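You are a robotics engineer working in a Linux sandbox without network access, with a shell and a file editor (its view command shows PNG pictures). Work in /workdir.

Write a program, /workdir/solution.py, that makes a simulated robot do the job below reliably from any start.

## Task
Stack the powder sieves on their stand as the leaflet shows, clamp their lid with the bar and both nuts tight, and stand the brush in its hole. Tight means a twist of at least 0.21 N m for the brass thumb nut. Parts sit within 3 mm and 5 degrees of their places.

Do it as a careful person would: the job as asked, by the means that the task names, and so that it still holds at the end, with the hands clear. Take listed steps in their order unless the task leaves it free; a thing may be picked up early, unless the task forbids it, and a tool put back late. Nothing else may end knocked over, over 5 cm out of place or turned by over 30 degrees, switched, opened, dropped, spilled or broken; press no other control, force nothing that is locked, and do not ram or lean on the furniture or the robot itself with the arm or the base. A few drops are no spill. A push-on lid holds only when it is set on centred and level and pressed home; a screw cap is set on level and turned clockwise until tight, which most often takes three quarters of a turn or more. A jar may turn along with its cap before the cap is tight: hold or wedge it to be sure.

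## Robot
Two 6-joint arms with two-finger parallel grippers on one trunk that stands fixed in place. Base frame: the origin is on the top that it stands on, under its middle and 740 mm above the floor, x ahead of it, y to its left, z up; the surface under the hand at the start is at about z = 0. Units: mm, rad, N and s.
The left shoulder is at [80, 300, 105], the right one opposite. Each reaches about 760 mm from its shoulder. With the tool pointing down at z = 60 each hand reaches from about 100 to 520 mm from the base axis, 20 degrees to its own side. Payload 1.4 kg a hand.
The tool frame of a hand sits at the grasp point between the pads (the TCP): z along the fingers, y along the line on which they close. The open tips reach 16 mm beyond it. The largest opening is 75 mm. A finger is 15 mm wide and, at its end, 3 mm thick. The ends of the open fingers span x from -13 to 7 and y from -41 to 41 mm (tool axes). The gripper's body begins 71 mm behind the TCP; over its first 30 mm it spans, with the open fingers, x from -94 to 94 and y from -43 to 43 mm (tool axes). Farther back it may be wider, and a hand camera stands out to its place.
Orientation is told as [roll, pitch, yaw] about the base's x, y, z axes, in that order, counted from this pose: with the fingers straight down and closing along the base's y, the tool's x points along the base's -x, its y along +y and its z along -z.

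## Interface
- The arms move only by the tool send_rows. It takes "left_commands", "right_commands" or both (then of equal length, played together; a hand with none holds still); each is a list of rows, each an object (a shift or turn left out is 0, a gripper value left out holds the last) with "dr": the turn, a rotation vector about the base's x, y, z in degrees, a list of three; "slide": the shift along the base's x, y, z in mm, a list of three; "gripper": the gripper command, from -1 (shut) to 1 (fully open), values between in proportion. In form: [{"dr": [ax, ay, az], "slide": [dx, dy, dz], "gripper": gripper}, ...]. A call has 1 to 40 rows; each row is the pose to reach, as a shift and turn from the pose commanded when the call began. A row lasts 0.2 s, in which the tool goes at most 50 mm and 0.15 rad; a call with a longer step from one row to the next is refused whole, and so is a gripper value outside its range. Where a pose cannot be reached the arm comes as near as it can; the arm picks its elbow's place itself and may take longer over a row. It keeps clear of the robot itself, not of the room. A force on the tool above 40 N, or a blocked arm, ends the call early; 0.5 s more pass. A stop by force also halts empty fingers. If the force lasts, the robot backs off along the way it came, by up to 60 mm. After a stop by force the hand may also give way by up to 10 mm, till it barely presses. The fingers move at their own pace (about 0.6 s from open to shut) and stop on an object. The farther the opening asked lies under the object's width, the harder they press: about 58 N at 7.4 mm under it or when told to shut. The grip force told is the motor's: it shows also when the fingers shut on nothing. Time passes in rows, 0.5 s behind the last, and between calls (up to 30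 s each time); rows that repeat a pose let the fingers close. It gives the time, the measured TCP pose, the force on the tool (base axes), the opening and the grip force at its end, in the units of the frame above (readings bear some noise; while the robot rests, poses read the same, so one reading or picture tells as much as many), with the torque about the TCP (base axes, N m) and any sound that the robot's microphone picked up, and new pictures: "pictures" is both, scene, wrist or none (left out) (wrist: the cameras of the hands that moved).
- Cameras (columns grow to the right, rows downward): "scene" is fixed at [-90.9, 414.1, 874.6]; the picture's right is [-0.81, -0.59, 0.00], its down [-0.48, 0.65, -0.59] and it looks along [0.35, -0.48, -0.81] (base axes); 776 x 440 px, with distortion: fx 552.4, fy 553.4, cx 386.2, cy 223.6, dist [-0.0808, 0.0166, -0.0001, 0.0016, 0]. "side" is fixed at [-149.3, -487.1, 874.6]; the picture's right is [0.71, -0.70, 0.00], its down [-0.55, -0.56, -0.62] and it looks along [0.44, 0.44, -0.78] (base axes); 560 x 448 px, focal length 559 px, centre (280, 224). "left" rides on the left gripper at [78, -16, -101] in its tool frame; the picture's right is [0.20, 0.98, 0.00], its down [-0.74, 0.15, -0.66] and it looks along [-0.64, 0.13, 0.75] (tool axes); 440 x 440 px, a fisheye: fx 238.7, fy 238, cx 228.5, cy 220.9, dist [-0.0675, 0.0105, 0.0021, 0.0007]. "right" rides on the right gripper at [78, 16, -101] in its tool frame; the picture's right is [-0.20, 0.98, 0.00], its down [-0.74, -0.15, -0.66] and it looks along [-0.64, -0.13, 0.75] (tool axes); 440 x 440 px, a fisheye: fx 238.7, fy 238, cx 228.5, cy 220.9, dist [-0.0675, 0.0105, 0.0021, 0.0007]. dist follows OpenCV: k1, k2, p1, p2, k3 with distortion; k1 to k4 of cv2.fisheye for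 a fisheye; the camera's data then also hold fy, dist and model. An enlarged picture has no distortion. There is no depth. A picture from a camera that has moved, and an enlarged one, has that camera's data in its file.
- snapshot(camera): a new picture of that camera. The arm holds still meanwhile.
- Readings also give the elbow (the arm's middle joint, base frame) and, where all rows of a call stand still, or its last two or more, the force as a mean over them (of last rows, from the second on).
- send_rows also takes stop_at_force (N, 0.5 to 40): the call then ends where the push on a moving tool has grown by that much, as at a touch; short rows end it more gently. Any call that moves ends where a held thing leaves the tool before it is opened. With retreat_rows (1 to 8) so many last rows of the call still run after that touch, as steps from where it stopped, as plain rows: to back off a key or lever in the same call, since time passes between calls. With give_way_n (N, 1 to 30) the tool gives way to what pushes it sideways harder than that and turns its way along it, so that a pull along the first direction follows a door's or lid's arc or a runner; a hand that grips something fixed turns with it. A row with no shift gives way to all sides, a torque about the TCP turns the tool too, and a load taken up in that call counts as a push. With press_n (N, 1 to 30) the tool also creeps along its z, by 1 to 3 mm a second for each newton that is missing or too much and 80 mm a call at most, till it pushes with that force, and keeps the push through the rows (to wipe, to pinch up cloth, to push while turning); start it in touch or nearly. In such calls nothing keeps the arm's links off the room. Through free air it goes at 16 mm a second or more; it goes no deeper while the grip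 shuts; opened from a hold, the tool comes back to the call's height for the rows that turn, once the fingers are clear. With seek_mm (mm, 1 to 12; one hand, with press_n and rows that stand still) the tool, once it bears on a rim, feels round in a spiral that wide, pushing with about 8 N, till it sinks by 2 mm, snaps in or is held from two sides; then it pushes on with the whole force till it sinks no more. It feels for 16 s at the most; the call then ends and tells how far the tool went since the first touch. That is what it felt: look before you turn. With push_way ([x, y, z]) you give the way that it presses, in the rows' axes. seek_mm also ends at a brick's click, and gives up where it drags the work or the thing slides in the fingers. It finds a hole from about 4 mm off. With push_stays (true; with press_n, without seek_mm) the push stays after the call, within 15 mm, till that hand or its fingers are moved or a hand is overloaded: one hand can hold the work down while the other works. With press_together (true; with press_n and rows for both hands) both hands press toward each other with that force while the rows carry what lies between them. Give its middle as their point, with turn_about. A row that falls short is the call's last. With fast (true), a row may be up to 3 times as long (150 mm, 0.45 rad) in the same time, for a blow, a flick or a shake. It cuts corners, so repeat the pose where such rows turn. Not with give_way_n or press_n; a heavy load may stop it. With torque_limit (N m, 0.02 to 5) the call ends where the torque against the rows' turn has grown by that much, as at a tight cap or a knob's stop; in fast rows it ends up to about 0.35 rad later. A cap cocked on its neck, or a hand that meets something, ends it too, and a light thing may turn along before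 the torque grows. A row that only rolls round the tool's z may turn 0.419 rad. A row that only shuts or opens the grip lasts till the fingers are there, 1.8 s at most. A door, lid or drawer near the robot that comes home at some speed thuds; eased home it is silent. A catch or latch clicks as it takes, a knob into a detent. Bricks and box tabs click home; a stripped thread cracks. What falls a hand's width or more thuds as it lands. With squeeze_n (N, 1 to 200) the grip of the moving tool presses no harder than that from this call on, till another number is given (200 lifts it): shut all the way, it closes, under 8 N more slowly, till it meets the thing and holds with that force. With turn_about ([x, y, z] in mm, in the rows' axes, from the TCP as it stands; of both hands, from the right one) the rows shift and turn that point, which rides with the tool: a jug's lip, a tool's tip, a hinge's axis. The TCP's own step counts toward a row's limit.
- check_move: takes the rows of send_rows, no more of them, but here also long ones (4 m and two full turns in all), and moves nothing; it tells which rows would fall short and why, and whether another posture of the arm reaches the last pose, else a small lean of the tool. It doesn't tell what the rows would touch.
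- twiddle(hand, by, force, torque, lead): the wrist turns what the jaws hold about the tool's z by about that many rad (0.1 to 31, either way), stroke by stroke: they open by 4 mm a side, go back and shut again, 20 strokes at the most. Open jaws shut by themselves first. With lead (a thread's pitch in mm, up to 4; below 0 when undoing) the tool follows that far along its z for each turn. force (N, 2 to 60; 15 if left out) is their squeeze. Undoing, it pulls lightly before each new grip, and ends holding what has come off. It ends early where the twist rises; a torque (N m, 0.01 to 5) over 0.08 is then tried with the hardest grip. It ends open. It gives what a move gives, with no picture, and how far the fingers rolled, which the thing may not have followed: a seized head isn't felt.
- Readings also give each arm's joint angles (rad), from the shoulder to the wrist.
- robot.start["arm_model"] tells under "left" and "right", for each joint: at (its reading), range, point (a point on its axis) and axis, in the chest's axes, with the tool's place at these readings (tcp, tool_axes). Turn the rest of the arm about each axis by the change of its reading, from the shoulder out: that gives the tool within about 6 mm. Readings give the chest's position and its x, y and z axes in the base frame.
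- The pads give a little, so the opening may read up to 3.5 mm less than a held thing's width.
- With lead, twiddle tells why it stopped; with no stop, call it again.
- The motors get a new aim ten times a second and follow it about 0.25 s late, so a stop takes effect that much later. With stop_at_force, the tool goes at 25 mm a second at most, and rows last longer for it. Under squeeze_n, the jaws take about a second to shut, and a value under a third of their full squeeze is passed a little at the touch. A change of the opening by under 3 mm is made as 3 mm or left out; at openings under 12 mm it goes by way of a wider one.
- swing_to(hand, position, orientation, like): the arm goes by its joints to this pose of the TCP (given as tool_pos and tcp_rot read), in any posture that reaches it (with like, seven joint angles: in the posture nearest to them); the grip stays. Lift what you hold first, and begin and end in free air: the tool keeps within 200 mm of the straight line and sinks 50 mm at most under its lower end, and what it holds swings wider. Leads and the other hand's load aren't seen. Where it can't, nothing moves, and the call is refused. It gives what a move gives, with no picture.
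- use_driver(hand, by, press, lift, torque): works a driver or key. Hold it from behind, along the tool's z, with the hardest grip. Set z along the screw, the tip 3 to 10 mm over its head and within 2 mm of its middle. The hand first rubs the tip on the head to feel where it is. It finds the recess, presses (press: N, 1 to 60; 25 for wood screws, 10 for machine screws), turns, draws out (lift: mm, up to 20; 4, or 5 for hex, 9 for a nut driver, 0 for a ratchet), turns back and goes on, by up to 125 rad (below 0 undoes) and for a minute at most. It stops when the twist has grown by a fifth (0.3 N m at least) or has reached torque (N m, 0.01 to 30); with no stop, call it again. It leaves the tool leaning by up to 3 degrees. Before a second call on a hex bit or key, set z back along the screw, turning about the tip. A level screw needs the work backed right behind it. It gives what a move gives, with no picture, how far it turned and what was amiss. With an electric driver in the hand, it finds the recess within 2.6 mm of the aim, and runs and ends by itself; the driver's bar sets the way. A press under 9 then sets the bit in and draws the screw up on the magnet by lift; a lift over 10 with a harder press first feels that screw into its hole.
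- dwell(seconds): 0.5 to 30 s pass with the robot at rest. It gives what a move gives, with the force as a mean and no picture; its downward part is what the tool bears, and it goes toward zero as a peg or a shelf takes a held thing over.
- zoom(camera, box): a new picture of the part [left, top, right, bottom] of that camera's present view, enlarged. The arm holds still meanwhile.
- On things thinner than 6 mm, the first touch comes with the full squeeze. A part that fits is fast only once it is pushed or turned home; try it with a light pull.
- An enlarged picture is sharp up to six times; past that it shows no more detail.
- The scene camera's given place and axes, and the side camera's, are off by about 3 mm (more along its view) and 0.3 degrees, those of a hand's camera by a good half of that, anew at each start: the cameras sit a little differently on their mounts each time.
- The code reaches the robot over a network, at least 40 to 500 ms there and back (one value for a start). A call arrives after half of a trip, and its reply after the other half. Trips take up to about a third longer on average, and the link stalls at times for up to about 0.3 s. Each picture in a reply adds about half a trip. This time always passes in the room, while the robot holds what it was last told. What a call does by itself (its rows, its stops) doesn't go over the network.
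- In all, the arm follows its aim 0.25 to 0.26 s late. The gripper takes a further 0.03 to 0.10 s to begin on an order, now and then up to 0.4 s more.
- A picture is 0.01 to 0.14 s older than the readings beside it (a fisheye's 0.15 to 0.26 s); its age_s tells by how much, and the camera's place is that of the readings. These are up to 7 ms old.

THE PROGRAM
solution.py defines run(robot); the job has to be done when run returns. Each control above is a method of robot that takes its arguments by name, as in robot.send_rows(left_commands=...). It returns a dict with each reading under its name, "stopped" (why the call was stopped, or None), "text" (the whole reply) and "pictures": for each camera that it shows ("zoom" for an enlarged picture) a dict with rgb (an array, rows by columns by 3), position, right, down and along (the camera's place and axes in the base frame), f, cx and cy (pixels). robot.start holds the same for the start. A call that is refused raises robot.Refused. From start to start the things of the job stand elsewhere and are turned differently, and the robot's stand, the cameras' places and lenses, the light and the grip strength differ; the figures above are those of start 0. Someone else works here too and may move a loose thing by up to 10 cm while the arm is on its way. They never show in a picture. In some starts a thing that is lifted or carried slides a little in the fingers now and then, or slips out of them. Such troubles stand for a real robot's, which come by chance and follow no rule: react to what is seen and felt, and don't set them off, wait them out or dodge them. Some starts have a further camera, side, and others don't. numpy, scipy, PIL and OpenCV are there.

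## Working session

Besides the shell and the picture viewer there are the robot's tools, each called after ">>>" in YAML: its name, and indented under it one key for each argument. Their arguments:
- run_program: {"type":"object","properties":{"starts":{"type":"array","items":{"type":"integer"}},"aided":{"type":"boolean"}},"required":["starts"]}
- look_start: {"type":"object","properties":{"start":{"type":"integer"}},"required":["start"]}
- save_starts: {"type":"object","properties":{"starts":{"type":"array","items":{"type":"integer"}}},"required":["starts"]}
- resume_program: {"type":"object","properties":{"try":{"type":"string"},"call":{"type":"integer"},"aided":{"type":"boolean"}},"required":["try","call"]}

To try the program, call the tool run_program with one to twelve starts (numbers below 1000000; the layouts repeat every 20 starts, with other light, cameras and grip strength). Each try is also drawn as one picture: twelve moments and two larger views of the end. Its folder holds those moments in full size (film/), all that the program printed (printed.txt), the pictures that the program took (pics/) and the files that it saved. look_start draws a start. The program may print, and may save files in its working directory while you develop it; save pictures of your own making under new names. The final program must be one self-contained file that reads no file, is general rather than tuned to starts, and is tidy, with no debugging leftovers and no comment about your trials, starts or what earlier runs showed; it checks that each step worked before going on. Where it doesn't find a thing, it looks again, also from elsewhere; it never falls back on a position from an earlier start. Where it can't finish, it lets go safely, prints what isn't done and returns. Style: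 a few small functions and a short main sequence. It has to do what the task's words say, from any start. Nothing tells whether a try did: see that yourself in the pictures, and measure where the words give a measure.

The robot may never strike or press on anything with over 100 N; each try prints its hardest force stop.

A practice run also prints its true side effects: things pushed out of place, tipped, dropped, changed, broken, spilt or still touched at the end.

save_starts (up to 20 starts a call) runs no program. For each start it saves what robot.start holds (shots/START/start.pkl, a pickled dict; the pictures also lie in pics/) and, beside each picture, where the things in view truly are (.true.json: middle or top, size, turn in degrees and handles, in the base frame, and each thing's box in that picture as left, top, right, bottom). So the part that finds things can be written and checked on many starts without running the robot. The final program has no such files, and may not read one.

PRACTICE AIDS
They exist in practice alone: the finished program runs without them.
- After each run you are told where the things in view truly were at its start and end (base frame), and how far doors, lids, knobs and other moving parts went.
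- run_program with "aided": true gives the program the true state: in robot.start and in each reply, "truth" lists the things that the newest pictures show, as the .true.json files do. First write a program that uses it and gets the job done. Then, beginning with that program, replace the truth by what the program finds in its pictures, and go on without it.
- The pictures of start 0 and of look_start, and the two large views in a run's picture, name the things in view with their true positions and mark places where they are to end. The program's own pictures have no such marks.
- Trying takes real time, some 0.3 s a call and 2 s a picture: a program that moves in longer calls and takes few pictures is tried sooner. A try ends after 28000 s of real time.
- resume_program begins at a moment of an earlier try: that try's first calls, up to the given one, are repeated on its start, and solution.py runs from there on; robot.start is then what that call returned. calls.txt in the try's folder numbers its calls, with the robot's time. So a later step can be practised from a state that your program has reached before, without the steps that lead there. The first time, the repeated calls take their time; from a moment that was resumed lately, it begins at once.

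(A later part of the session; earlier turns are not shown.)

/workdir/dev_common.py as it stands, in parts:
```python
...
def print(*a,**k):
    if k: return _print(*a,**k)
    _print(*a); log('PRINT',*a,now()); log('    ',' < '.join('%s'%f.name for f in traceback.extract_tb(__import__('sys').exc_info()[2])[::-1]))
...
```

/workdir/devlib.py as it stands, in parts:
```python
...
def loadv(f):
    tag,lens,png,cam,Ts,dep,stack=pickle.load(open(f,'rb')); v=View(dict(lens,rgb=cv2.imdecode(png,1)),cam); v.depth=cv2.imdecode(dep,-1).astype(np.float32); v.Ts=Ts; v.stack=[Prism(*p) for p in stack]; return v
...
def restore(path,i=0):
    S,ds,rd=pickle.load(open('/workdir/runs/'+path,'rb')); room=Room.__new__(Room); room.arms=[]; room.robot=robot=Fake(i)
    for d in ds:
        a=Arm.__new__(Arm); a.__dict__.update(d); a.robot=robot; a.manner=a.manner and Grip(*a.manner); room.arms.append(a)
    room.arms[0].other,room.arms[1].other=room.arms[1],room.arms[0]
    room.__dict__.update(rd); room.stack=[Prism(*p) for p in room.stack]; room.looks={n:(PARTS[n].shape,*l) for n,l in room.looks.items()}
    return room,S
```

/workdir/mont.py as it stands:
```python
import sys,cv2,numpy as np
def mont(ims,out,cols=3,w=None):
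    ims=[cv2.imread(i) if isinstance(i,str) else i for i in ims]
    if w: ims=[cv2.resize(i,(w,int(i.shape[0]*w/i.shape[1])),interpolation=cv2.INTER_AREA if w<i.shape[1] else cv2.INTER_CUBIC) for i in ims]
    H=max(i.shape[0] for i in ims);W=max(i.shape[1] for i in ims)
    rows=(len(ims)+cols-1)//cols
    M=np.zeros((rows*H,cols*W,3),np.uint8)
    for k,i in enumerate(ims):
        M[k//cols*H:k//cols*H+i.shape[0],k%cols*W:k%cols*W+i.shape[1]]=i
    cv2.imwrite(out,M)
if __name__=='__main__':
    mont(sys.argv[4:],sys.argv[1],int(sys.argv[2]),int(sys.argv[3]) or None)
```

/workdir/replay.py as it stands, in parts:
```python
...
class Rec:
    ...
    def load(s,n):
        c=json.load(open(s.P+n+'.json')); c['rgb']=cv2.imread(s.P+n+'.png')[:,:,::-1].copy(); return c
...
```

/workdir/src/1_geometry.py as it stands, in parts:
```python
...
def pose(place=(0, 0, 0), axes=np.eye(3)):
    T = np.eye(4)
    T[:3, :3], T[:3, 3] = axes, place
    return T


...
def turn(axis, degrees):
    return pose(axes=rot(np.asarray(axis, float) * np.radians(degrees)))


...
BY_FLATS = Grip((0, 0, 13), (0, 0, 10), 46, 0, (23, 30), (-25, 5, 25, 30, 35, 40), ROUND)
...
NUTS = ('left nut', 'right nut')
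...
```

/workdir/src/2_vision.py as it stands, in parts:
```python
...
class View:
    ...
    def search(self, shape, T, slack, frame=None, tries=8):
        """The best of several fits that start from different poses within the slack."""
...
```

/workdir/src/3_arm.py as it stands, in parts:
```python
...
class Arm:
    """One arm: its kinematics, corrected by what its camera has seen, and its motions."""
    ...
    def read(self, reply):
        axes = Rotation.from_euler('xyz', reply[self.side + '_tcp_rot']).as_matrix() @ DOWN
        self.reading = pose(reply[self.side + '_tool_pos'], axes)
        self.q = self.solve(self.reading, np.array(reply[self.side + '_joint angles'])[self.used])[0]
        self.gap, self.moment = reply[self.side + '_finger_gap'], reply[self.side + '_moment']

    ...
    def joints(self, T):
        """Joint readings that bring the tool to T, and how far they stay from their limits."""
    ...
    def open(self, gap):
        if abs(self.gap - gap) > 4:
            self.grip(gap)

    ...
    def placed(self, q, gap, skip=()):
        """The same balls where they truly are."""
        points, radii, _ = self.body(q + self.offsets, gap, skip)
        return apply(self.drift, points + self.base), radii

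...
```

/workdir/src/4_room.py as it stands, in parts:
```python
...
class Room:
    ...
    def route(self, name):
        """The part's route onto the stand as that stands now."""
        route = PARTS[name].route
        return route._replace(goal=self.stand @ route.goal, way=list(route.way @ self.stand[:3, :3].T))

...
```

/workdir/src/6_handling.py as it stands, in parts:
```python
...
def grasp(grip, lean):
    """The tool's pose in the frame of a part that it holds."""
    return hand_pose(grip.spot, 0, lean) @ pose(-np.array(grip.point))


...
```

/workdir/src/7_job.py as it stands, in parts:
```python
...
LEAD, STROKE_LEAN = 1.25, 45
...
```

```bash
cd /workdir; sed -n 805,830p runs/055_start72/log.txt | cut -c1-200; echo ...; sed -n 1135,1170p runs/055_start72/log.txt | cut -c1-200
```

```text
   see 436 l stand d [-0.   0.1 -0.1  0.   0.   0. ] 0.74 at [-2.8  0.6 -0.1] t0 TRUE stand [-4.   4.  11.5] t0 y-93
   see 437 l brush d [ 0.8  1.3 -5.7  0.1 -2.1  0. ] 0.73 at [-27.8 -87.9  33.1] t1 TRUE brush [-28.  -85.   39.5] t1 y-16
  fused [-26.7 -88.4  35.7  -0.9  -0.6  55.4] TRUE brush [-28.  -85.   39.5] t1 y-16 F [1.1 2.5 0.6]
   see 438 r brush d [ 0.8 -0.3  3.1  0.5  2.4 -0. ] 0.68 at [-25.6 -91.   38.7] t3 TRUE brush [-25.  -87.   39.5] t1 y-16
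   see 439 r stand d [-0.2  0.3 -0.1 -0.1 -0.  -0.1] 0.70 at [-2.9  0.5 -0.1] t0 TRUE stand [-4.   4.  11.5] t0 y-93
   see 440 l stand d [-0.   0.1 -0.1  0.   0.  -0. ] 0.73 at [-2.7  0.6 -0.1] t0 TRUE stand [-4.   4.  11.5] t0 y-93
   see 441 l brush d [ 1.1  1.3 -6.4  0.  -2.3  0. ] 0.74 at [-25.8 -89.9  32.2] t1 TRUE brush [-25.  -87.   39.5] t1 y-16
  fused [-24.6 -90.4  35.1  -0.8  -0.4  55.1] TRUE brush [-25.  -87.   39.5] t1 y-16 F [1.1 1.8 0. ]
   see 442 r brush d [ 0.6 -0.2  3.5  0.3  2.6 -0. ] 0.67 at [-26.6 -91.   38.8] t3 TRUE brush [-25.  -87.   39.5] t1 y-17
   see 443 r stand d [-1.7  0.7  0.2  0.1 -0.   0.2] 0.70 at [-4.3  1.4  0.2] t0 TRUE stand [-4.   4.  11.5] t0 y-93
   see 444 l stand d [-0.1  0.  -0.1  0.   0.   0.1] 0.73 at [-2.8  0.5 -0.1] t0 TRUE stand [-4.   4.  11.5] t0 y-93
   see 445 l brush d [  1.9   1.2 -13.4  -0.   -2.5   0. ] 0.75 at [-25.5 -90.3  25.2] t1 TRUE brush [-25.  -87.   39.5] t1 y-17
  fused [-24.5 -90.6  31.6  -1.   -0.4  55. ] TRUE brush [-25.  -87.   39.5] t1 y-17 F [ 2.4  2.6 -0.1]
PRINT brush: it does not line up [t2263 c1769 cpu220 12:56]
     line_up < put < install < persist
 plan brush [  -9.3 -175.3   12. ] t0 route ('right', (0, 0, 46), 50, 105, 2, 37, (56, 3, 15)) [t2274 c1774 cpu223 12:56]
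   see 446 r brush d [ 0.1 -0.2  7.   0.3  3.1 -0. ] 0.66 at [  -2.8 -178.2   68. ] t2 TRUE brush [   0.  -175.    68.5] t2 y-14
  let go [t2289 c1782 cpu224 12:57]
 view 447 left [ -7.1 -42.8 256.7] [t2304 c1790 cpu226 12:57]
   see 448 l stand d [-0.3 -0.4  1.1 -0.2  0.   0.1] 0.90 at [-2.4  1.8  2.7] t1 TRUE stand [-4.   4.  11.5] t0 y-93
  stand [-2.7  0.4  0.   0.   0.  -3.5] [t2304 c1791 cpu226 12:57]
 plan brush [  -1.9 -174.5   11.3] t2 route ('right', (0, 0, 46), 45, 88, 2, 37, (56, 3, 12)) [t2313 c1796 cpu228 12:57]
   see 449 r brush d [ 0.8  6.2 12.4  0.5  1.4  0. ] 0.27 at [  -8.5 -173.8   23.6] t1 TRUE brush [ -29.  -221.   -29.5] t88 y-41
PRINT brush: a part is not where it was expected [t2338 c1807 cpu236 12:58]
     see < close_in < take < install < persist
 view 450 left [-54.4 -59.5 164.2] [t2356 c1817 cpu238 12:58]
...
   see 752 r brush d [-0.7 -0.6  2.5 -0.2  0.4 -0. ] 0.07 at [186.4   4.7  13.2] t90 TRUE brush [ -29.  -221.   -29.5] t88 y-41
   see 753 r brush d [ 4.  -2.9  0.9  0.2  0.7  0. ] 0.09 at [181.5  -2.2   8.6] t91 TRUE brush [ -29.  -221.   -29.5] t88 y-41
   see 754 r brush d [ 3.6 -3.8  0.1  0.2  0.4  0. ] 0.14 at [178.8  -8.9   9. ] t90 TRUE brush [ -29.  -221.   -29.5] t88 y-41
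   see 755 r brush d [ 1.9 -4.2 -1.3  1.9  0.3  0. ] 0.16 at [176.6 -15.5  10.7] t90 TRUE brush [ -29.  -221.   -29.5] t88 y-41
   see 756 r brush d [ 5.8 -3.  -3.4  0.5  1.  -0. ] 0.40 at [232.5 -67.3  -0.6] t92 TRUE brush [ -29.  -221.   -29.5] t88 y-41
   see 757 r brush d [ 5.3  2.8 -0.8 -0.5  1.1 -0. ] 0.42 at [232.   35.8  -0.3] t93 TRUE brush [ -29.  -221.   -29.5] t88 y-41
   see 758 r brush d [ 4.9 -2.6  2.2  0.5  1.  -0. ] 0.38 at [230.2 -61.6   3.9] t96 TRUE brush [ -29.  -221.   -29.5] t88 y-41
   see 759 r brush d [ 7.8  4.5  1.  -0.3  2.5  0. ] 0.41 at [229.7  36.2   4.1] t96 TRUE brush [ -29.  -221.   -29.5] t88 y-41
   see 760 r brush d [ 3.  -2.4  7.9 -5.1  3.4 -0. ] 0.32 at [228.4 -61.5   7.2] t95 TRUE brush [ -29.  -221.   -29.5] t88 y-41
   see 761 r brush d [ 9.  -2.5 -3.4 -5.6 -2.4 -0. ] 0.31 at [230.5  32.2   3.1] t88 TRUE brush [ -29.  -221.   -29.5] t88 y-41
  lost []
 plan brush [ 1.5 87.4 33. ] t89 route ('left', (0, 0, 46), 55, -106, 2, 8, (11, 3, 12)) [t2436 c1846 cpu284 13:00]
   see 762 l brush d [  0.5 -11.9   6.7   1.3  -0.4  -0. ] 0.23 at [-9.2 95.4 29.5] t89 TRUE brush [ -29.  -221.   -29.5] t88 y-41
PRINT brush: a part is not where it was expected [t2460 c1855 cpu291 13:00]
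     see < close_in < take < install < persist
  tight way left 15 [[66, 54, 283, 21, 957, 93, 130], [261, 249, 277, 158, 957, 397, 282]] [t2463 c1858 cpu296 13:00]
  tight way left 8 [[66, 54, 283, 21, 957, 93, 130], [261, 249, 277, 158, 957, 397, 282]] [t2463 c1858 cpu299 13:01]
  tight way left 15 [[66, 54, 283, 21, 957, 93, 130], [261, 249, 277, 158, 957, 397, 282]] [t2463 c1859 cpu307 13:01]
  tight way left 8 [[66, 54, 283, 21, 957, 93, 130], [261, 249, 277, 158, 957, 397, 282]] [t2463 c1859 cpu311 13:01]
PRINT brush: there is no free way [t2463 c1859 cpu315 13:01]
     travel < park < clear_hands < persist
  tight way left 15 [[66, 54, 283, 21, 957, 93, 130], [261, 249, 277, 158, 957, 397, 282]] [t2463 c1860 cpu321 13:01]
  tight way left 8 [[66, 54, 283, 21, 957, 93, 130], [261, 249, 277, 158, 957, 397, 282]] [t2463 c1860 cpu326 13:01]
  tight way left 15 [[66, 54, 283, 21, 957, 93, 130], [261, 249, 277, 158, 957, 397, 282]] [t2463 c1861 cpu336 13:02]
  tight way left 8 [[66, 54, 283, 21, 957, 93, 130], [261, 249, 277, 158, 957, 397, 282]] [t2463 c1861 cpu341 13:02]
PRINT brush: there is no free way [t2463 c1861 cpu344 13:02]
     travel < park < clear_hands < persist
  tight way left 15 [[66, 54, 283, 21, 957, 93, 130], [261, 249, 277, 158, 957, 397, 282]] [t2463 c1862 cpu348 13:02]
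  tight way left 8 [[66, 54, 283, 21, 957, 93, 130], [261, 249, 277, 158, 957, 397, 282]] [t2463 c1862 cpu351 13:02]
  tight way left 15 [[66, 54, 283, 21, 957, 93, 130], [261, 249, 277, 158, 957, 397, 282]] [t2463 c1863 cpu360 13:02]
  tight way left 8 [[66, 54, 283, 21, 957, 93, 130], [261, 249, 277, 158, 957, 397, 282]] [t2463 c1863 cpu363 13:02]
PRINT brush: there is no free way [t2463 c1863 cpu368 13:02]
     travel < park < clear_hands < persist
  tight way left 15 [[66, 54, 283, 21, 957, 93, 130], [261, 249, 277, 158, 957, 397, 282]] [t2463 c1864 cpu373 13:03]
  tight way left 8 [[66, 54, 283, 21, 957, 93, 130], [261, 249, 277, 158, 957, 397, 282]] [t2463 c1864 cpu376 13:03]
  tight way left 15 [[66, 54, 283, 21, 957, 93, 130], [261, 249, 277, 158, 957, 397, 282]] [t2463 c1865 cpu385 13:03]
```

```bash
cd /workdir; d=runs/055_start72; python3 mont.py v/m.png 3 440 $d/o364_*.jpg $d/o368_*.jpg $d/o370_*.jpg $d/o371_*.jpg $d/o372_*.jpg $d/o375_*.jpg; sed -n 1440,1475p $d/calls.txt | tr '\n' ';'
```

```text
1440 1851.1 s send_rows;1441 1852.0 s check_move;1442 1859.3 s check_move;1443 1864.5 s send_rows;1444 1864.6 s zoom;1445 1865.0 s zoom;1446 1865.5 s zoom;1447 1867.7 s send_rows;1448 1869.2 s send_rows;1449 1870.4 s send_rows;1450 1871.6 s send_rows;1451 1872.8 s send_rows;1452 1874.0 s send_rows;1453 1875.7 s send_rows;1454 1876.9 s send_rows;1455 1878.1 s send_rows;1456 1879.4 s send_rows;1457 1880.6 s send_rows;1458 1881.8 s send_rows;1459 1883.1 s send_rows;1460 1884.3 s send_rows;1461 1885.5 s send_rows;1462 1886.7 s send_rows;1463 1888.0 s send_rows;1464 1889.2 s send_rows;1465 1889.4 s zoom;1466 1889.8 s zoom;1467 1890.7 s zoom;1468 1891.0 s zoom;1469 1892.5 s send_rows;1470 1894.0 s send_rows;1471 1895.2 s send_rows;1472 1896.4 s send_rows;1473 1897.7 s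 send_rows;1474 1898.9 s send_rows;1475 1899.1 s zoom;
```

View /workdir/v/m.png

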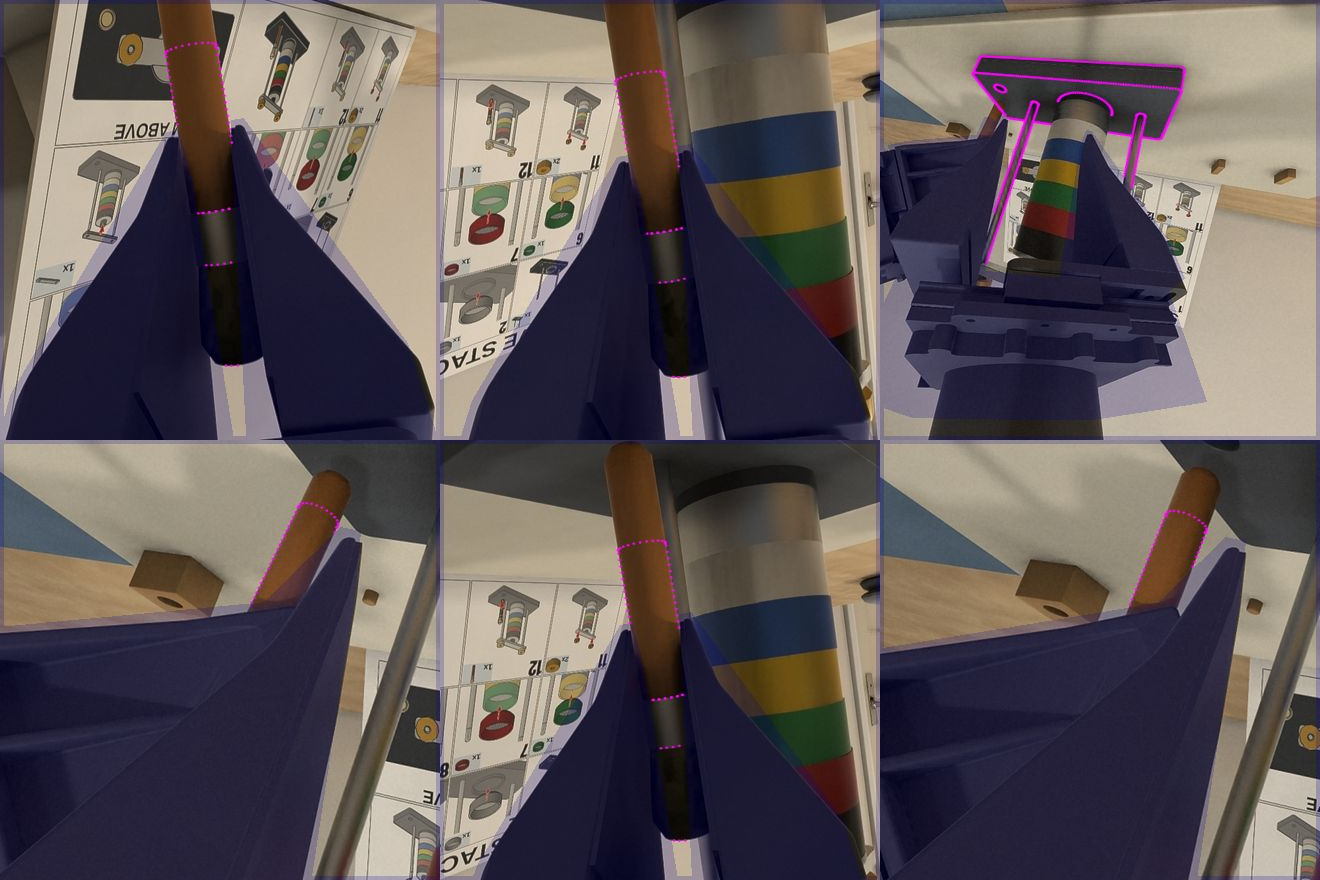

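```bash
cd /workdir; cat devlib.py | head -40; cat > t60.py <<'E'
from devlib import *
d='runs/055_start72/'
S,ds,rd=pickle.load(open(d+'state_brush.pkl','rb'))
arms=[]
for x in ds:
    a=Arm.__new__(Arm); a.__dict__.update(x); arms.append(a)
l,r=arms; l.other,r.other=r,l
print('limits',r.limits.round(2),'bias',r.bias.round(3), 'off',np.degrees(r.offsets))
np.set_printoptions(precision=3,suppress=True,linewidth=170)
for n in ('o365_rbrush','o368_rbrush','o372_rbrush','o376_rbrush','o380_rbrush','o438_rbrush','o371_lbrush'):
    v=loadv(d+n+'.pkl'); a=r if '_r' in n else l; a.drift=pose()
    T=v.camera@inv(a.mount); q,m=a.joints(T); print(n,T[:3,3].round(1),q,m.round(3))
E
python3 t60.py
```

```text
import pickle,sys,glob,json
exec(''.join(open(f).read() for f in sorted(glob.glob('/workdir/src/*.py'))))
from mont import mont; SIEVES=tuple(pan for pan in ("pan","white","blue","yellow","green","red","black"))
np.set_printoptions(precision=2,suppress=True,linewidth=170)
def show(v,items,s=2,r=12):
    im=cv2.resize(v.lens['rgb'][:,:,::-1],None,fx=s,fy=s,interpolation=cv2.INTER_CUBIC).copy()
    for shape,T,*c in items:
        u=v.outline(shape,T)[1]
        for p in (u+.5)*s-.5: cv2.circle(im,(int(p[0]*16),int(p[1]*16)),r,(255,0,255),-1,cv2.LINE_AA,4)
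    return im
def loadv(f):
    tag,lens,png,cam,Ts,dep,stack=pickle.load(open(f,'rb')); v=View(dict(lens,rgb=cv2.imdecode(png,1)),cam); v.depth=cv2.imdecode(dep,-1).astype(np.float32); v.Ts=Ts; v.stack=[Prism(*p) for p in stack]; return v
def start_truth(run):
    l=open(run+'/log.txt').readline(); S=np.array(l[3:l.index(']')].split(),float); return S,eval(l[l.index(']')+1:])
class Fake:
    def __init__(s,i): s.start=pickle.load(open(f'shots/{i%20}/start.pkl','rb'))
    def check_move(s,**k): return {'text':''}
def restore(path,i=0):
    S,ds,rd=pickle.load(open('/workdir/runs/'+path,'rb')); room=Room.__new__(Room); room.arms=[]; room.robot=robot=Fake(i)
    for d in ds:
        a=Arm.__new__(Arm); a.__dict__.update(d); a.robot=robot; a.manner=a.manner and Grip(*a.manner); room.arms.append(a)
    room.arms[0].other,room.arms[1].other=room.arms[1],room.arms[0]
    room.__dict__.update(rd); room.stack=[Prism(*p) for p in room.stack]; room.looks={n:(PARTS[n].shape,*l) for n,l in room.looks.items()}
    return room,S
limits [[-2.58 -1.54  0.03 -1.54  0.03 -2.06]
 [ 3.02  2.06  3.05  1.54  3.11  2.06]] bias [-0.01  0.   -0.01  0.   -0.05 -0.04] off [ 0.08  0.59  0.14  0.46  1.77 -1.21]
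o365_rbrush [-32.3 -89.3 127.2] [ 1.094 -0.197  2.24   0.136  1.651  0.063] 0.815
o368_rbrush [-27.8 -90.8  99.8] [ 1.087 -0.175  2.365 -0.051  1.664  0.063] 0.689
o372_rbrush [-28.4 -90.6  98.6] [ 1.077 -0.144  2.295  0.056  1.64   0.076] 0.759
o376_rbrush [-27.5 -91.   97.7] [ 1.074 -0.142  2.297  0.053  1.638  0.073] 0.757
o380_rbrush [-27.9 -91.4  98.9] [ 1.073 -0.149  2.301  0.05   1.636  0.073] 0.754
o438_rbrush [-29.4 -94.7  91.6] [ 1.075 -0.154  2.34   0.011  1.642  0.076] 0.714
o371_lbrush [-100.5   16.8  117.8] [ 0.987 -0.789  2.4    0.854  1.708  0.504] 0.655
```

```bash
cd /workdir; grep -c "leant" runs/0{34,35,37,55}_start*/log.txt | grep -v ":0"; grep -h "leant" runs/0{34,35,37,55}_start*/log.txt | cut -c1-60,150-260 | head -20; grep -B3 "NOTE.*short" runs/055_start108/log.txt | grep -v peek| cut -c1-150; cat > t61.py <<'E'
from devlib import *
np.set_printoptions(precision=3,suppress=True,linewidth=170)
for f in sorted(glob.glob('runs/055_start*/state_tightening_the_nuts.pkl')):
    room,S=restore(f[5:]); H=grasp(BY_FLATS,STROKE_LEAN); Q=[];YA=[]
    for arm,name in zip(room.arms,NUTS):
        goal,yaws,arm.drift=pose(room.route(name).goal[:3,3]),np.arange(-90,11,5)*arm.sign,pose()
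        yaws=yaws[arm.joints([goal@turn(Z,y)@H for y in yaws])[1]>0.07][:19]; YA.append((int(yaws.max()),int(yaws.min())))
        Q.append(arm.joints([goal@turn(Z,y)@H for y in np.linspace(yaws.max(),yaws.min(),7)])[0]); arm.gap=26
    l,r=room.arms; M=[]
    for ql in Q[0]:
        b,s=l.placed(ql,26); row=[]
        for qr in Q[1]:
            b2,s2=r.placed(qr,26); row.append((norm(b[:,None]-b2,axis=2)-s[:,None]-s2).min())
        M.append(row)
    M=np.array(M).astype(int)
    print(f[14:17],S[:2].astype(int),YA,'diag',np.diag(M),'l0',M[0],'l1',M[1],'bias %.3f'%max(abs(a.bias).max() for a in room.arms))
E
python3 t61.py
```

```text
runs/055_start72/log.txt:3
  NOTE right ['right hand out of reach, approached as far asd)', 'the right forearm leant on something, up to 20 N'] F [ 0.7 -9.1 -5.6] gap 26.5 at [-14.8 -56.8 229.5] [t1
  NOTE left ['the right forearm leant on something, up to 22
  NOTE left ['the left forearm leant on something, up to 8 N
   step l [  0.1  55.6 209.9   0.3] F[ 2.1 -1.1  2.5] M-0.09 24.9 | r [ -0.2 -57.1 207.4  61. ] F[2.4 3.7 5.3] M0.09 25.0 | [t1686 c1214 cpu170 12:35]
   step l [  0.1  55.6 209.9   0.3] F[ 2.1 -1.1  2.5] M-0.09 24.9 | r [  0.1 -56.6 206.9  46.3] F[-1.9 -3.2  0.2] M0.09 25.0 | [t1687 c1215 cpu170 12:
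   step l [  0.1  55.6 209.9   0.3] F[ 2.1 -1.1  2.5] M-0.09 24.9 | r [ -0.2 -56.7 207.2  34.1] F[-0.5 -1.6  0.2] M0.10 24.9 | [t1689 c1216 cpu170 12:
  NOTE right ['right hand out of reach, approached as far as the arm can: row 5 (row 5: the arm would meet the other arm; short by 1.0 mm and 0.087 ra
--
   step l [  1.3  55.4 207.4 -11.8] F[ 1.7 -5.6  2.6] M0.97 25.4 | r [ -0.6 -55.  209.2  45.5] F[-1.6 -3.6  0.3] M0.11 26.1 | [t1790 c1292 cpu174 12:3
   step l [  1.3  55.4 207.4 -11.8] F[ 1.7 -5.6  2.6] M0.97 25.4 | r [ -1.  -54.8 209.1  30.7] F[ 0.5 -1.7 -0.4] M0.16 26.0 | [t1792 c1293 cpu174 12:3
   step l [  1.3  55.4 207.4 -11.8] F[ 1.7 -5.6  2.6] M0.97 25.4 | r [ -1.3 -54.7 208.8  15.6] F[ 0.2 -4.4 -0.9] M0.12 26.0 | [t1793 c1294 cpu174 12:3
  NOTE right ['right hand out of reach, approached as far as the arm can: row 3 (row 3: the arm would meet the other arm; short by 2.0 mm and 0.122 ra
--
   step l [  1.5  56.1 208.9 -12.4] F[-1.3 -3.8  3.5] M0.73 25.0 | r [ -0.8 -55.3 207.3  45.9] F[-0.6 -2.8 -0.3] M0.15 25.1 | [t1892 c1370 cpu179 12:4
   step l [  1.5  56.1 208.9 -12.4] F[-1.3 -3.8  3.5] M0.73 25.0 | r [ -1.3 -55.2 207.1  31. ] F[ 0.5 -4.5  0. ] M0.16 25.1 | [t1893 c1371 cpu179 12:4
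   step l [  1.5  56.1 208.9 -12.4] F[-1.3 -3.8  3.5] M0.73 25.0 | r [ -1.8 -55.  206.8  16.1] F[ 0.6 -3.8  0.2] M0.16 25.1 | [t1895 c1372 cpu179 12:4
  NOTE right ['right hand out of reach, approached as far as the arm can: row 2 (row 2: the arm would meet the other arm; short by 0.0 mm and 0.07 rad
--
   step l [  1.8  55.9 209.1 -13.1] F[ 0.8 -4.8  3.3] M0.61 25.0 | r [ -2.5 -55.7 206.4  46.2] F[-0.2  0.6  1.5] M0.14 26.6 | [t1999 c1456 cpu184 12:4
   step l [  1.8  55.9 209.1 -13.1] F[ 0.8 -4.8  3.3] M0.61 25.0 | r [ -3.1 -55.3 206.2  30.9] F[-0.8 -4.1  0.5] M0.21 26.6 | [t2001 c1457 cpu184 12:4
   step l [  1.8  55.9 209.1 -13.1] F[ 0.8 -4.8  3.3] M0.61 25.0 | r [ -3.3 -55.2 205.9  16. ] F[-1.9 -5.8  0.1] M0.13 26.6 | [t2003 c1458 cpu184 12:4
  NOTE right ['right hand out of reach, approached as far as the arm can: row 3 (row 3: the arm would meet the other arm; short by 2.0 mm and 0.122 ra
100 [230 -75] [(-5, -90), (90, 0)] diag [48 43 35 29 35 44 47] l0 [ 48  41  35  28  23  -5 -35] l1 [48 43 34 28 26 19 -8] bias 0.010
102 [280  25] [(0, -90), (90, 0)] diag [47 43 34 28 34 43 47] l0 [ 47  38  33  29  18  -8 -37] l1 [48 43 35 28 25 19 -8] bias 0.016
103 [280 -25] [(0, -90), (90, 0)] diag [47 43 34 28 34 43 47] l0 [ 47  38  33  29  18  -8 -37] l1 [48 43 35 28 25 19 -9] bias 0.011
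108 [280  75] [(0, -90), (90, 0)] diag [47 43 34 28 34 43 47] l0 [ 47  38  33  29  17  -8 -35] l1 [48 43 35 28 25 20 -6] bias 0.013
72/ [280 125] [(10, -80), (90, 5)] diag [41 42 35 29 30 37 44] l0 [ 41  33  27  24   7 -15 -40] l1 [ 48  42  36  29  25  13 -11] bias 0.026
73/ [280  75] [(0, -90), (90, 0)] diag [47 43 34 28 34 43 47] l0 [ 47  38  33  29  18  -7 -34] l1 [48 43 35 28 25 21 -5] bias 0.004
74/ [280 -75] [(0, -90), (90, 0)] diag [47 43 34 28 34 43 47] l0 [ 47  38  33  29  23  -4 -33] l1 [48 43 35 28 25 22 -6] bias 0.008
75/ [280 -75] [(0, -90), (90, 0)] diag [47 43 34 28 34 43 47] l0 [ 47  38  33  29  21  -6 -35] l1 [48 43 35 28 25 20 -8] bias 0.015
76/ [280 -75] [(0, -90), (90, 0)] diag [47 43 34 28 34 43 47] l0 [ 47  38  33  29  22  -5 -34] l1 [48 43 35 28 25 21 -7] bias 0.008
77/ [280  25] [(0, -90), (90, 0)] diag [47 43 34 28 34 43 47] l0 [ 47  38  33  29  17  -9 -37] l1 [48 43 35 28 25 19 -8] bias 0.010
78/ [280  25] [(0, -90), (90, 0)] diag [47 43 34 28 34 43 47] l0 [ 47  38  33  29  20  -6 -34] l1 [48 43 35 28 25 21 -6] bias 0.009
79/ [280  25] [(0, -90), (90, 0)] diag [47 43 34 28 34 43 47] l0 [ 47  38  33  29  20  -6 -34] l1 [48 43 35 28 25 21 -5] bias 0.014
```

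```bash
cd /workdir; cat > t62.py <<'E'
from devlib import *
import re
for d in sorted(glob.glob('runs/055_start*')):
    L=open(d+'/log.txt').read().split('\n'); out=[]
    for i,l in enumerate(L):
        if l.startswith('DONE') and l.split()[1] in (*SIEVES,'lid'):
            s=[x for x in L[:i] if x.startswith('   see')][-1]
            m=re.search(r'at \[(.*?)\].*TRUE \w+ \[(.*?)\]',s)
            if m: out.append('%s|%s'%(np.array(m[1].split(),float)[:2].round(0).astype(int),np.array(m[2].split(),float)[:2].astype(int)))
    print(d[14:],' '.join(out).replace('  ',' '))
E
python3 t62.py; grep -n "peek" runs/055_start73/log.txt | cut -c1-150 | head -12
```

```text
100 [ 1 -1]|[0 0] [0 1]|[0 0] [1 1]|[1 1] [0 0]|[1 1] [0 1]|[0 1] [1 0]|[1 0] [-1 1]|[-1 1] [0 1]|[0 1]
102 [1 1]|[1 0] [0 0]|[0 1] [0 1]|[0 0] [ 0 -1]|[-1 0] [0 0]|[0 0] [0 0]|[0 1] [-1 -1]|[0 0] [0 2]|[0 1]
103 [ 1 -1]|[0 0] [ 1 -2]|[ 0 -1] [1 2]|[1 1] [0 0]|[0 0] [0 0]|[1 0] [1 0]|[1 1] [0 0]|[0 0] [ 1 -1]|[1 0]
108 [0 2]|[1 0] [0 0]|[-1 0] [1 0]|[1 0] [1 0]|[0 1] [0 0]|[0 0] [1 0]|[1 0] [0 0]|[0 1] [-1 1]|[-1 1]
72 [0 0]|[1 0] [0 0]|[0 0] [0 0]|[ 0 -1] [0 0]|[0 1] [0 0]|[0 0] [0 0]|[0 1] [0 0]|[0 0] [ 0 -1]|[-1 -1]
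73 [0 0]|[1 0] [0 1]|[0 0] [0 1]|[0 0] [ 0 -1]|[-1 0] [0 0]|[0 1] [0 0]|[0 0] [-1 -2]|[ 0 -1] [-1 1]|[-1 1]
74 [0 0]|[0 1] [ 0 -2]|[1 0] [0 0]|[0 0] [1 0]|[1 0] [1 0]|[ 1 -1] [0 0]|[0 1] [-1 -1]|[ 0 -1] [1 1]|[2 1]
75 [ 0 -1]|[0 0] [0 2]|[0 1] [0 1]|[1 0] [1 0]|[0 1] [1 1]|[1 0] [0 0]|[0 0] [-1 1]|[-1 1] [0 1]|[0 1]
76 [ 1 -1]|[1 0] [1 2]|[1 1] [0 1]|[1 0] [ 0 -1]|[0 0] [0 1]|[1 0] [0 0]|[1 0] [1 0]|[1 0] [0 1]|[1 0]
77 [1 1]|[1 0] [1 1]|[1 0] [0 0]|[1 0] [ 0 -2]|[ 0 -1] [0 0]|[0 0] [1 0]|[0 0] [-2 -1]|[-2 -1] [-1 0]|[-1 0]
78 [0 1]|[0 0] [ 0 -2]|[0 0] [0 0]|[ 0 -1] [ 1 -1]|[1 0] [0 1]|[0 0] [0 0]|[0 0] [-1 0]|[0 0] [-1 0]|[0 0]
79 [0 2]|[1 0] [0 0]|[0 1] [1 1]|[1 0] [0 0]|[0 0] [0 0]|[1 0] [0 0]|[0 0] [-1 0]|[0 1] [-1 1]|[0 0]
472:    peek TRUE nut [  0.  55. 215.] t0 y91 TRUE nut [  0. -55. 215.] t0 y105 TRUE stand [ 0.   0.  11.5] t0 y-90 TRUE bar [  0.  -1. 201.] t0 y-90
505:    peek TRUE nut [  0.  55. 214.] t0 y39 TRUE nut [  0. -55. 214.] t0 y39 TRUE stand [ 0.   0.  11.5] t0 y-90 TRUE bar [  0.  -1. 201.] t0 y-90
537:    peek TRUE nut [  0.  55. 212.] t0 y10 TRUE nut [  0. -54. 212.] t0 y10 TRUE stand [ 0.   1.  11.5] t0 y-90 TRUE bar [  0.   0. 201.] t0 y-90
569:    peek TRUE nut [  0.  56. 211.] t0 y-36 TRUE nut [  0. -54. 211.] t0 y-35 TRUE stand [ 0.   1.  11.5] t0 y-90 TRUE bar [  0.   0. 201.] t0 y-90
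599:    peek TRUE nut [  0.  56. 210.] t0 y-51 TRUE nut [  0. -54. 210.] t0 y-50 TRUE stand [ 0.   1.  11.5] t0 y-90 TRUE bar [  1.   0. 201.] t0 y-90
620:    peek TRUE nut [  0.  56. 209.] t0 y54 TRUE nut [ -1. -54. 209.] t0 y56 TRUE stand [-1.   1.  11.5] t0 y-91 TRUE bar [  0.   0. 201.] t0 y-91
622:    peek TRUE nut [  0.  56. 209.] t0 y41 TRUE nut [ -1. -54. 209.] t0 y56 TRUE stand [-1.   1.  11.5] t0 y-91 TRUE bar [  0.   0. 201.] t0 y-91
```

```bash
cd /workdir; cat > solution.py <<'E'
def run(robot):
    t=[0]
    def g(gap,n=1,**k):
        rows=[{'gripper':gap/37.5-1}]*n
        r=robot.send_rows(left_commands=rows,right_commands=rows,**k)
        print(gap,n,k,'dt %.2f'%(r['clock']-t[0]),r['left_finger_gap'],r['right_finger_gap'],r['left_grasp_force'],r['right_grasp_force']); t[0]=r['clock']
    g(75); g(75); g(20); g(75); g(20,squeeze_n=20); g(75); g(20,squeeze_n=7); g(75); g(20,squeeze_n=3); g(75); g(46); g(26); g(46,squeeze_n=3); g(0); g(0); g(0,squeeze_n=200); g(0,squeeze_n=5); g(46); g(46,squeeze_n=200); g(26); g(30); g(46)
E
```

```text
(no output)
```

>>> resume_program:
  try: "055_start72"
  call: 1
  aided: true

```text
start 72: the program ran to its end; ended at 39 s after 22 calls; force stops 0; side effects: none; picture: runs/056_start72/film.png
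truly, at the start (base frame, mm): steel sieve pan middle [159.0, -170.0, 13.0], turned 7.0 degrees; white powder sieve middle [280.0, 324.0, 25.0], turned 44.0 degrees; blue powder sieve middle [474.0, -122.0, 25.0], turned -180.0 degrees; yellow powder sieve middle [356.0, 432.0, 23.0], turned 18.0 degrees; green powder sieve middle [359.0, -63.0, 25.0], turned -90.0 degrees; red powder sieve middle [161.0, 304.0, 13.0], turned -173.0 degrees; black powder sieve middle [379.0, 81.0, 25.0], turned -40.0 degrees; sieve lid middle [301.0, -150.0, 25.0], turned 130.0 degrees; clamp bar middle [420.0, 320.0, 28.0], turned -90.0 degrees; sieve brush middle [420.0, -158.0, 61.0], turned -90.0 degrees; brass thumb nut middle [458.0, 19.0, 20.0], turned 127.0 degrees; brass thumb nut middle [437.0, -55.0, 20.0], turned 172.0 degrees; cream work board middle [350.0, 110.0, 17.0], turned -90.0 degrees; sieve stand middle [280.0, 110.0, 117.0], turned -90.0 degrees; divider middle [315.0, -500.0, 34.0], turned 0.0 degrees; slotted block middle [315.0, -500.0, 10.0], turned 0.0 degrees
truly, at the end (base frame, mm): steel sieve pan middle [159.0, -170.0, 13.0], turned 7.0 degrees; white powder sieve middle [280.0, 324.0, 25.0], turned 44.0 degrees; blue powder sieve middle [474.0, -122.0, 25.0], turned -180.0 degrees; yellow powder sieve middle [356.0, 432.0, 23.0], turned 18.0 degrees; green powder sieve middle [359.0, -63.0, 25.0], turned -90.0 degrees; red powder sieve middle [161.0, 304.0, 13.0], turned -173.0 degrees; black powder sieve middle [379.0, 81.0, 25.0], turned -40.0 degrees; sieve lid middle [301.0, -150.0, 25.0], turned 130.0 degrees; clamp bar middle [420.0, 320.0, 28.0], turned -90.0 degrees; sieve brush middle [420.0, -158.0, 61.0], turned -90.0 degrees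; brass thumb nut middle [458.0, 19.0, 20.0], turned 127.0 degrees; brass thumb nut middle [437.0, -55.0, 20.0], turned 172.0 degrees; divider middle [315.0, -500.0, 34.0], turned 0.0 degrees; slotted block middle [315.0, -500.0, 10.0], turned 0.0 degrees; sieve stand middle [280.0, 110.0, 117.0], turned -90.0 degrees; cream work board middle [350.0, 110.0, 17.0], turned -90.0 degrees
75 1 {} dt 3.40 75.1 75.1 0.2 0.1
75 1 {} dt 0.80 75.1 75.1 0.1 0.1
20 1 {} dt 1.50 20.1 20.4 0.1 0.1
75 1 {} dt 1.20 75.1 75.1 0.1 0.1
20 1 {'squeeze_n': 20} dt 3.40 20.1 20.1 0.0 0.1
75 1 {} dt 1.20 75.1 74.8 0.0 0.0
20 1 {'squeeze_n': 7} dt 4.30 21.1 19.7 0.0 0.1
75 1 {} dt 1.20 75.1 75.1 0.1 0.1
20 1 {'squeeze_n': 3} dt 4.20 18.4 21.1 0.1 0.1
75 1 {} dt 1.20 74.8 74.8 0.1 0.0
46 1 {} dt 2.60 44.9 44.9 0.1 0.1
26 1 {} dt 1.80 25.8 25.8 0.1 0.1
46 1 {'squeeze_n': 3} dt 1.10 45.9 45.9 0.0 0.1
0 1 {} dt 3.40 0.0 0.0 0.0 38.3
0 1 {} dt 0.80 0.0 0.0 0.1 37.9
0 1 {'squeeze_n': 200} dt 0.80 0.0 0.0 0.0 38.3
0 1 {'squeeze_n': 5} dt 0.90 0.0 0.0 0.1 38.8
46 1 {} dt 1.00 45.6 45.9 0.0 0.0
46 1 {'squeeze_n': 200} dt 0.80 45.6 45.9 0.1 0.0
26 1 {} dt 1.00 25.5 25.8 0.0 0.0
30 1 {} dt 1.00 29.6 29.9 0.0 0.0
46 1 {} dt 1.10 45.6 45.9 0.1 0.1
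```

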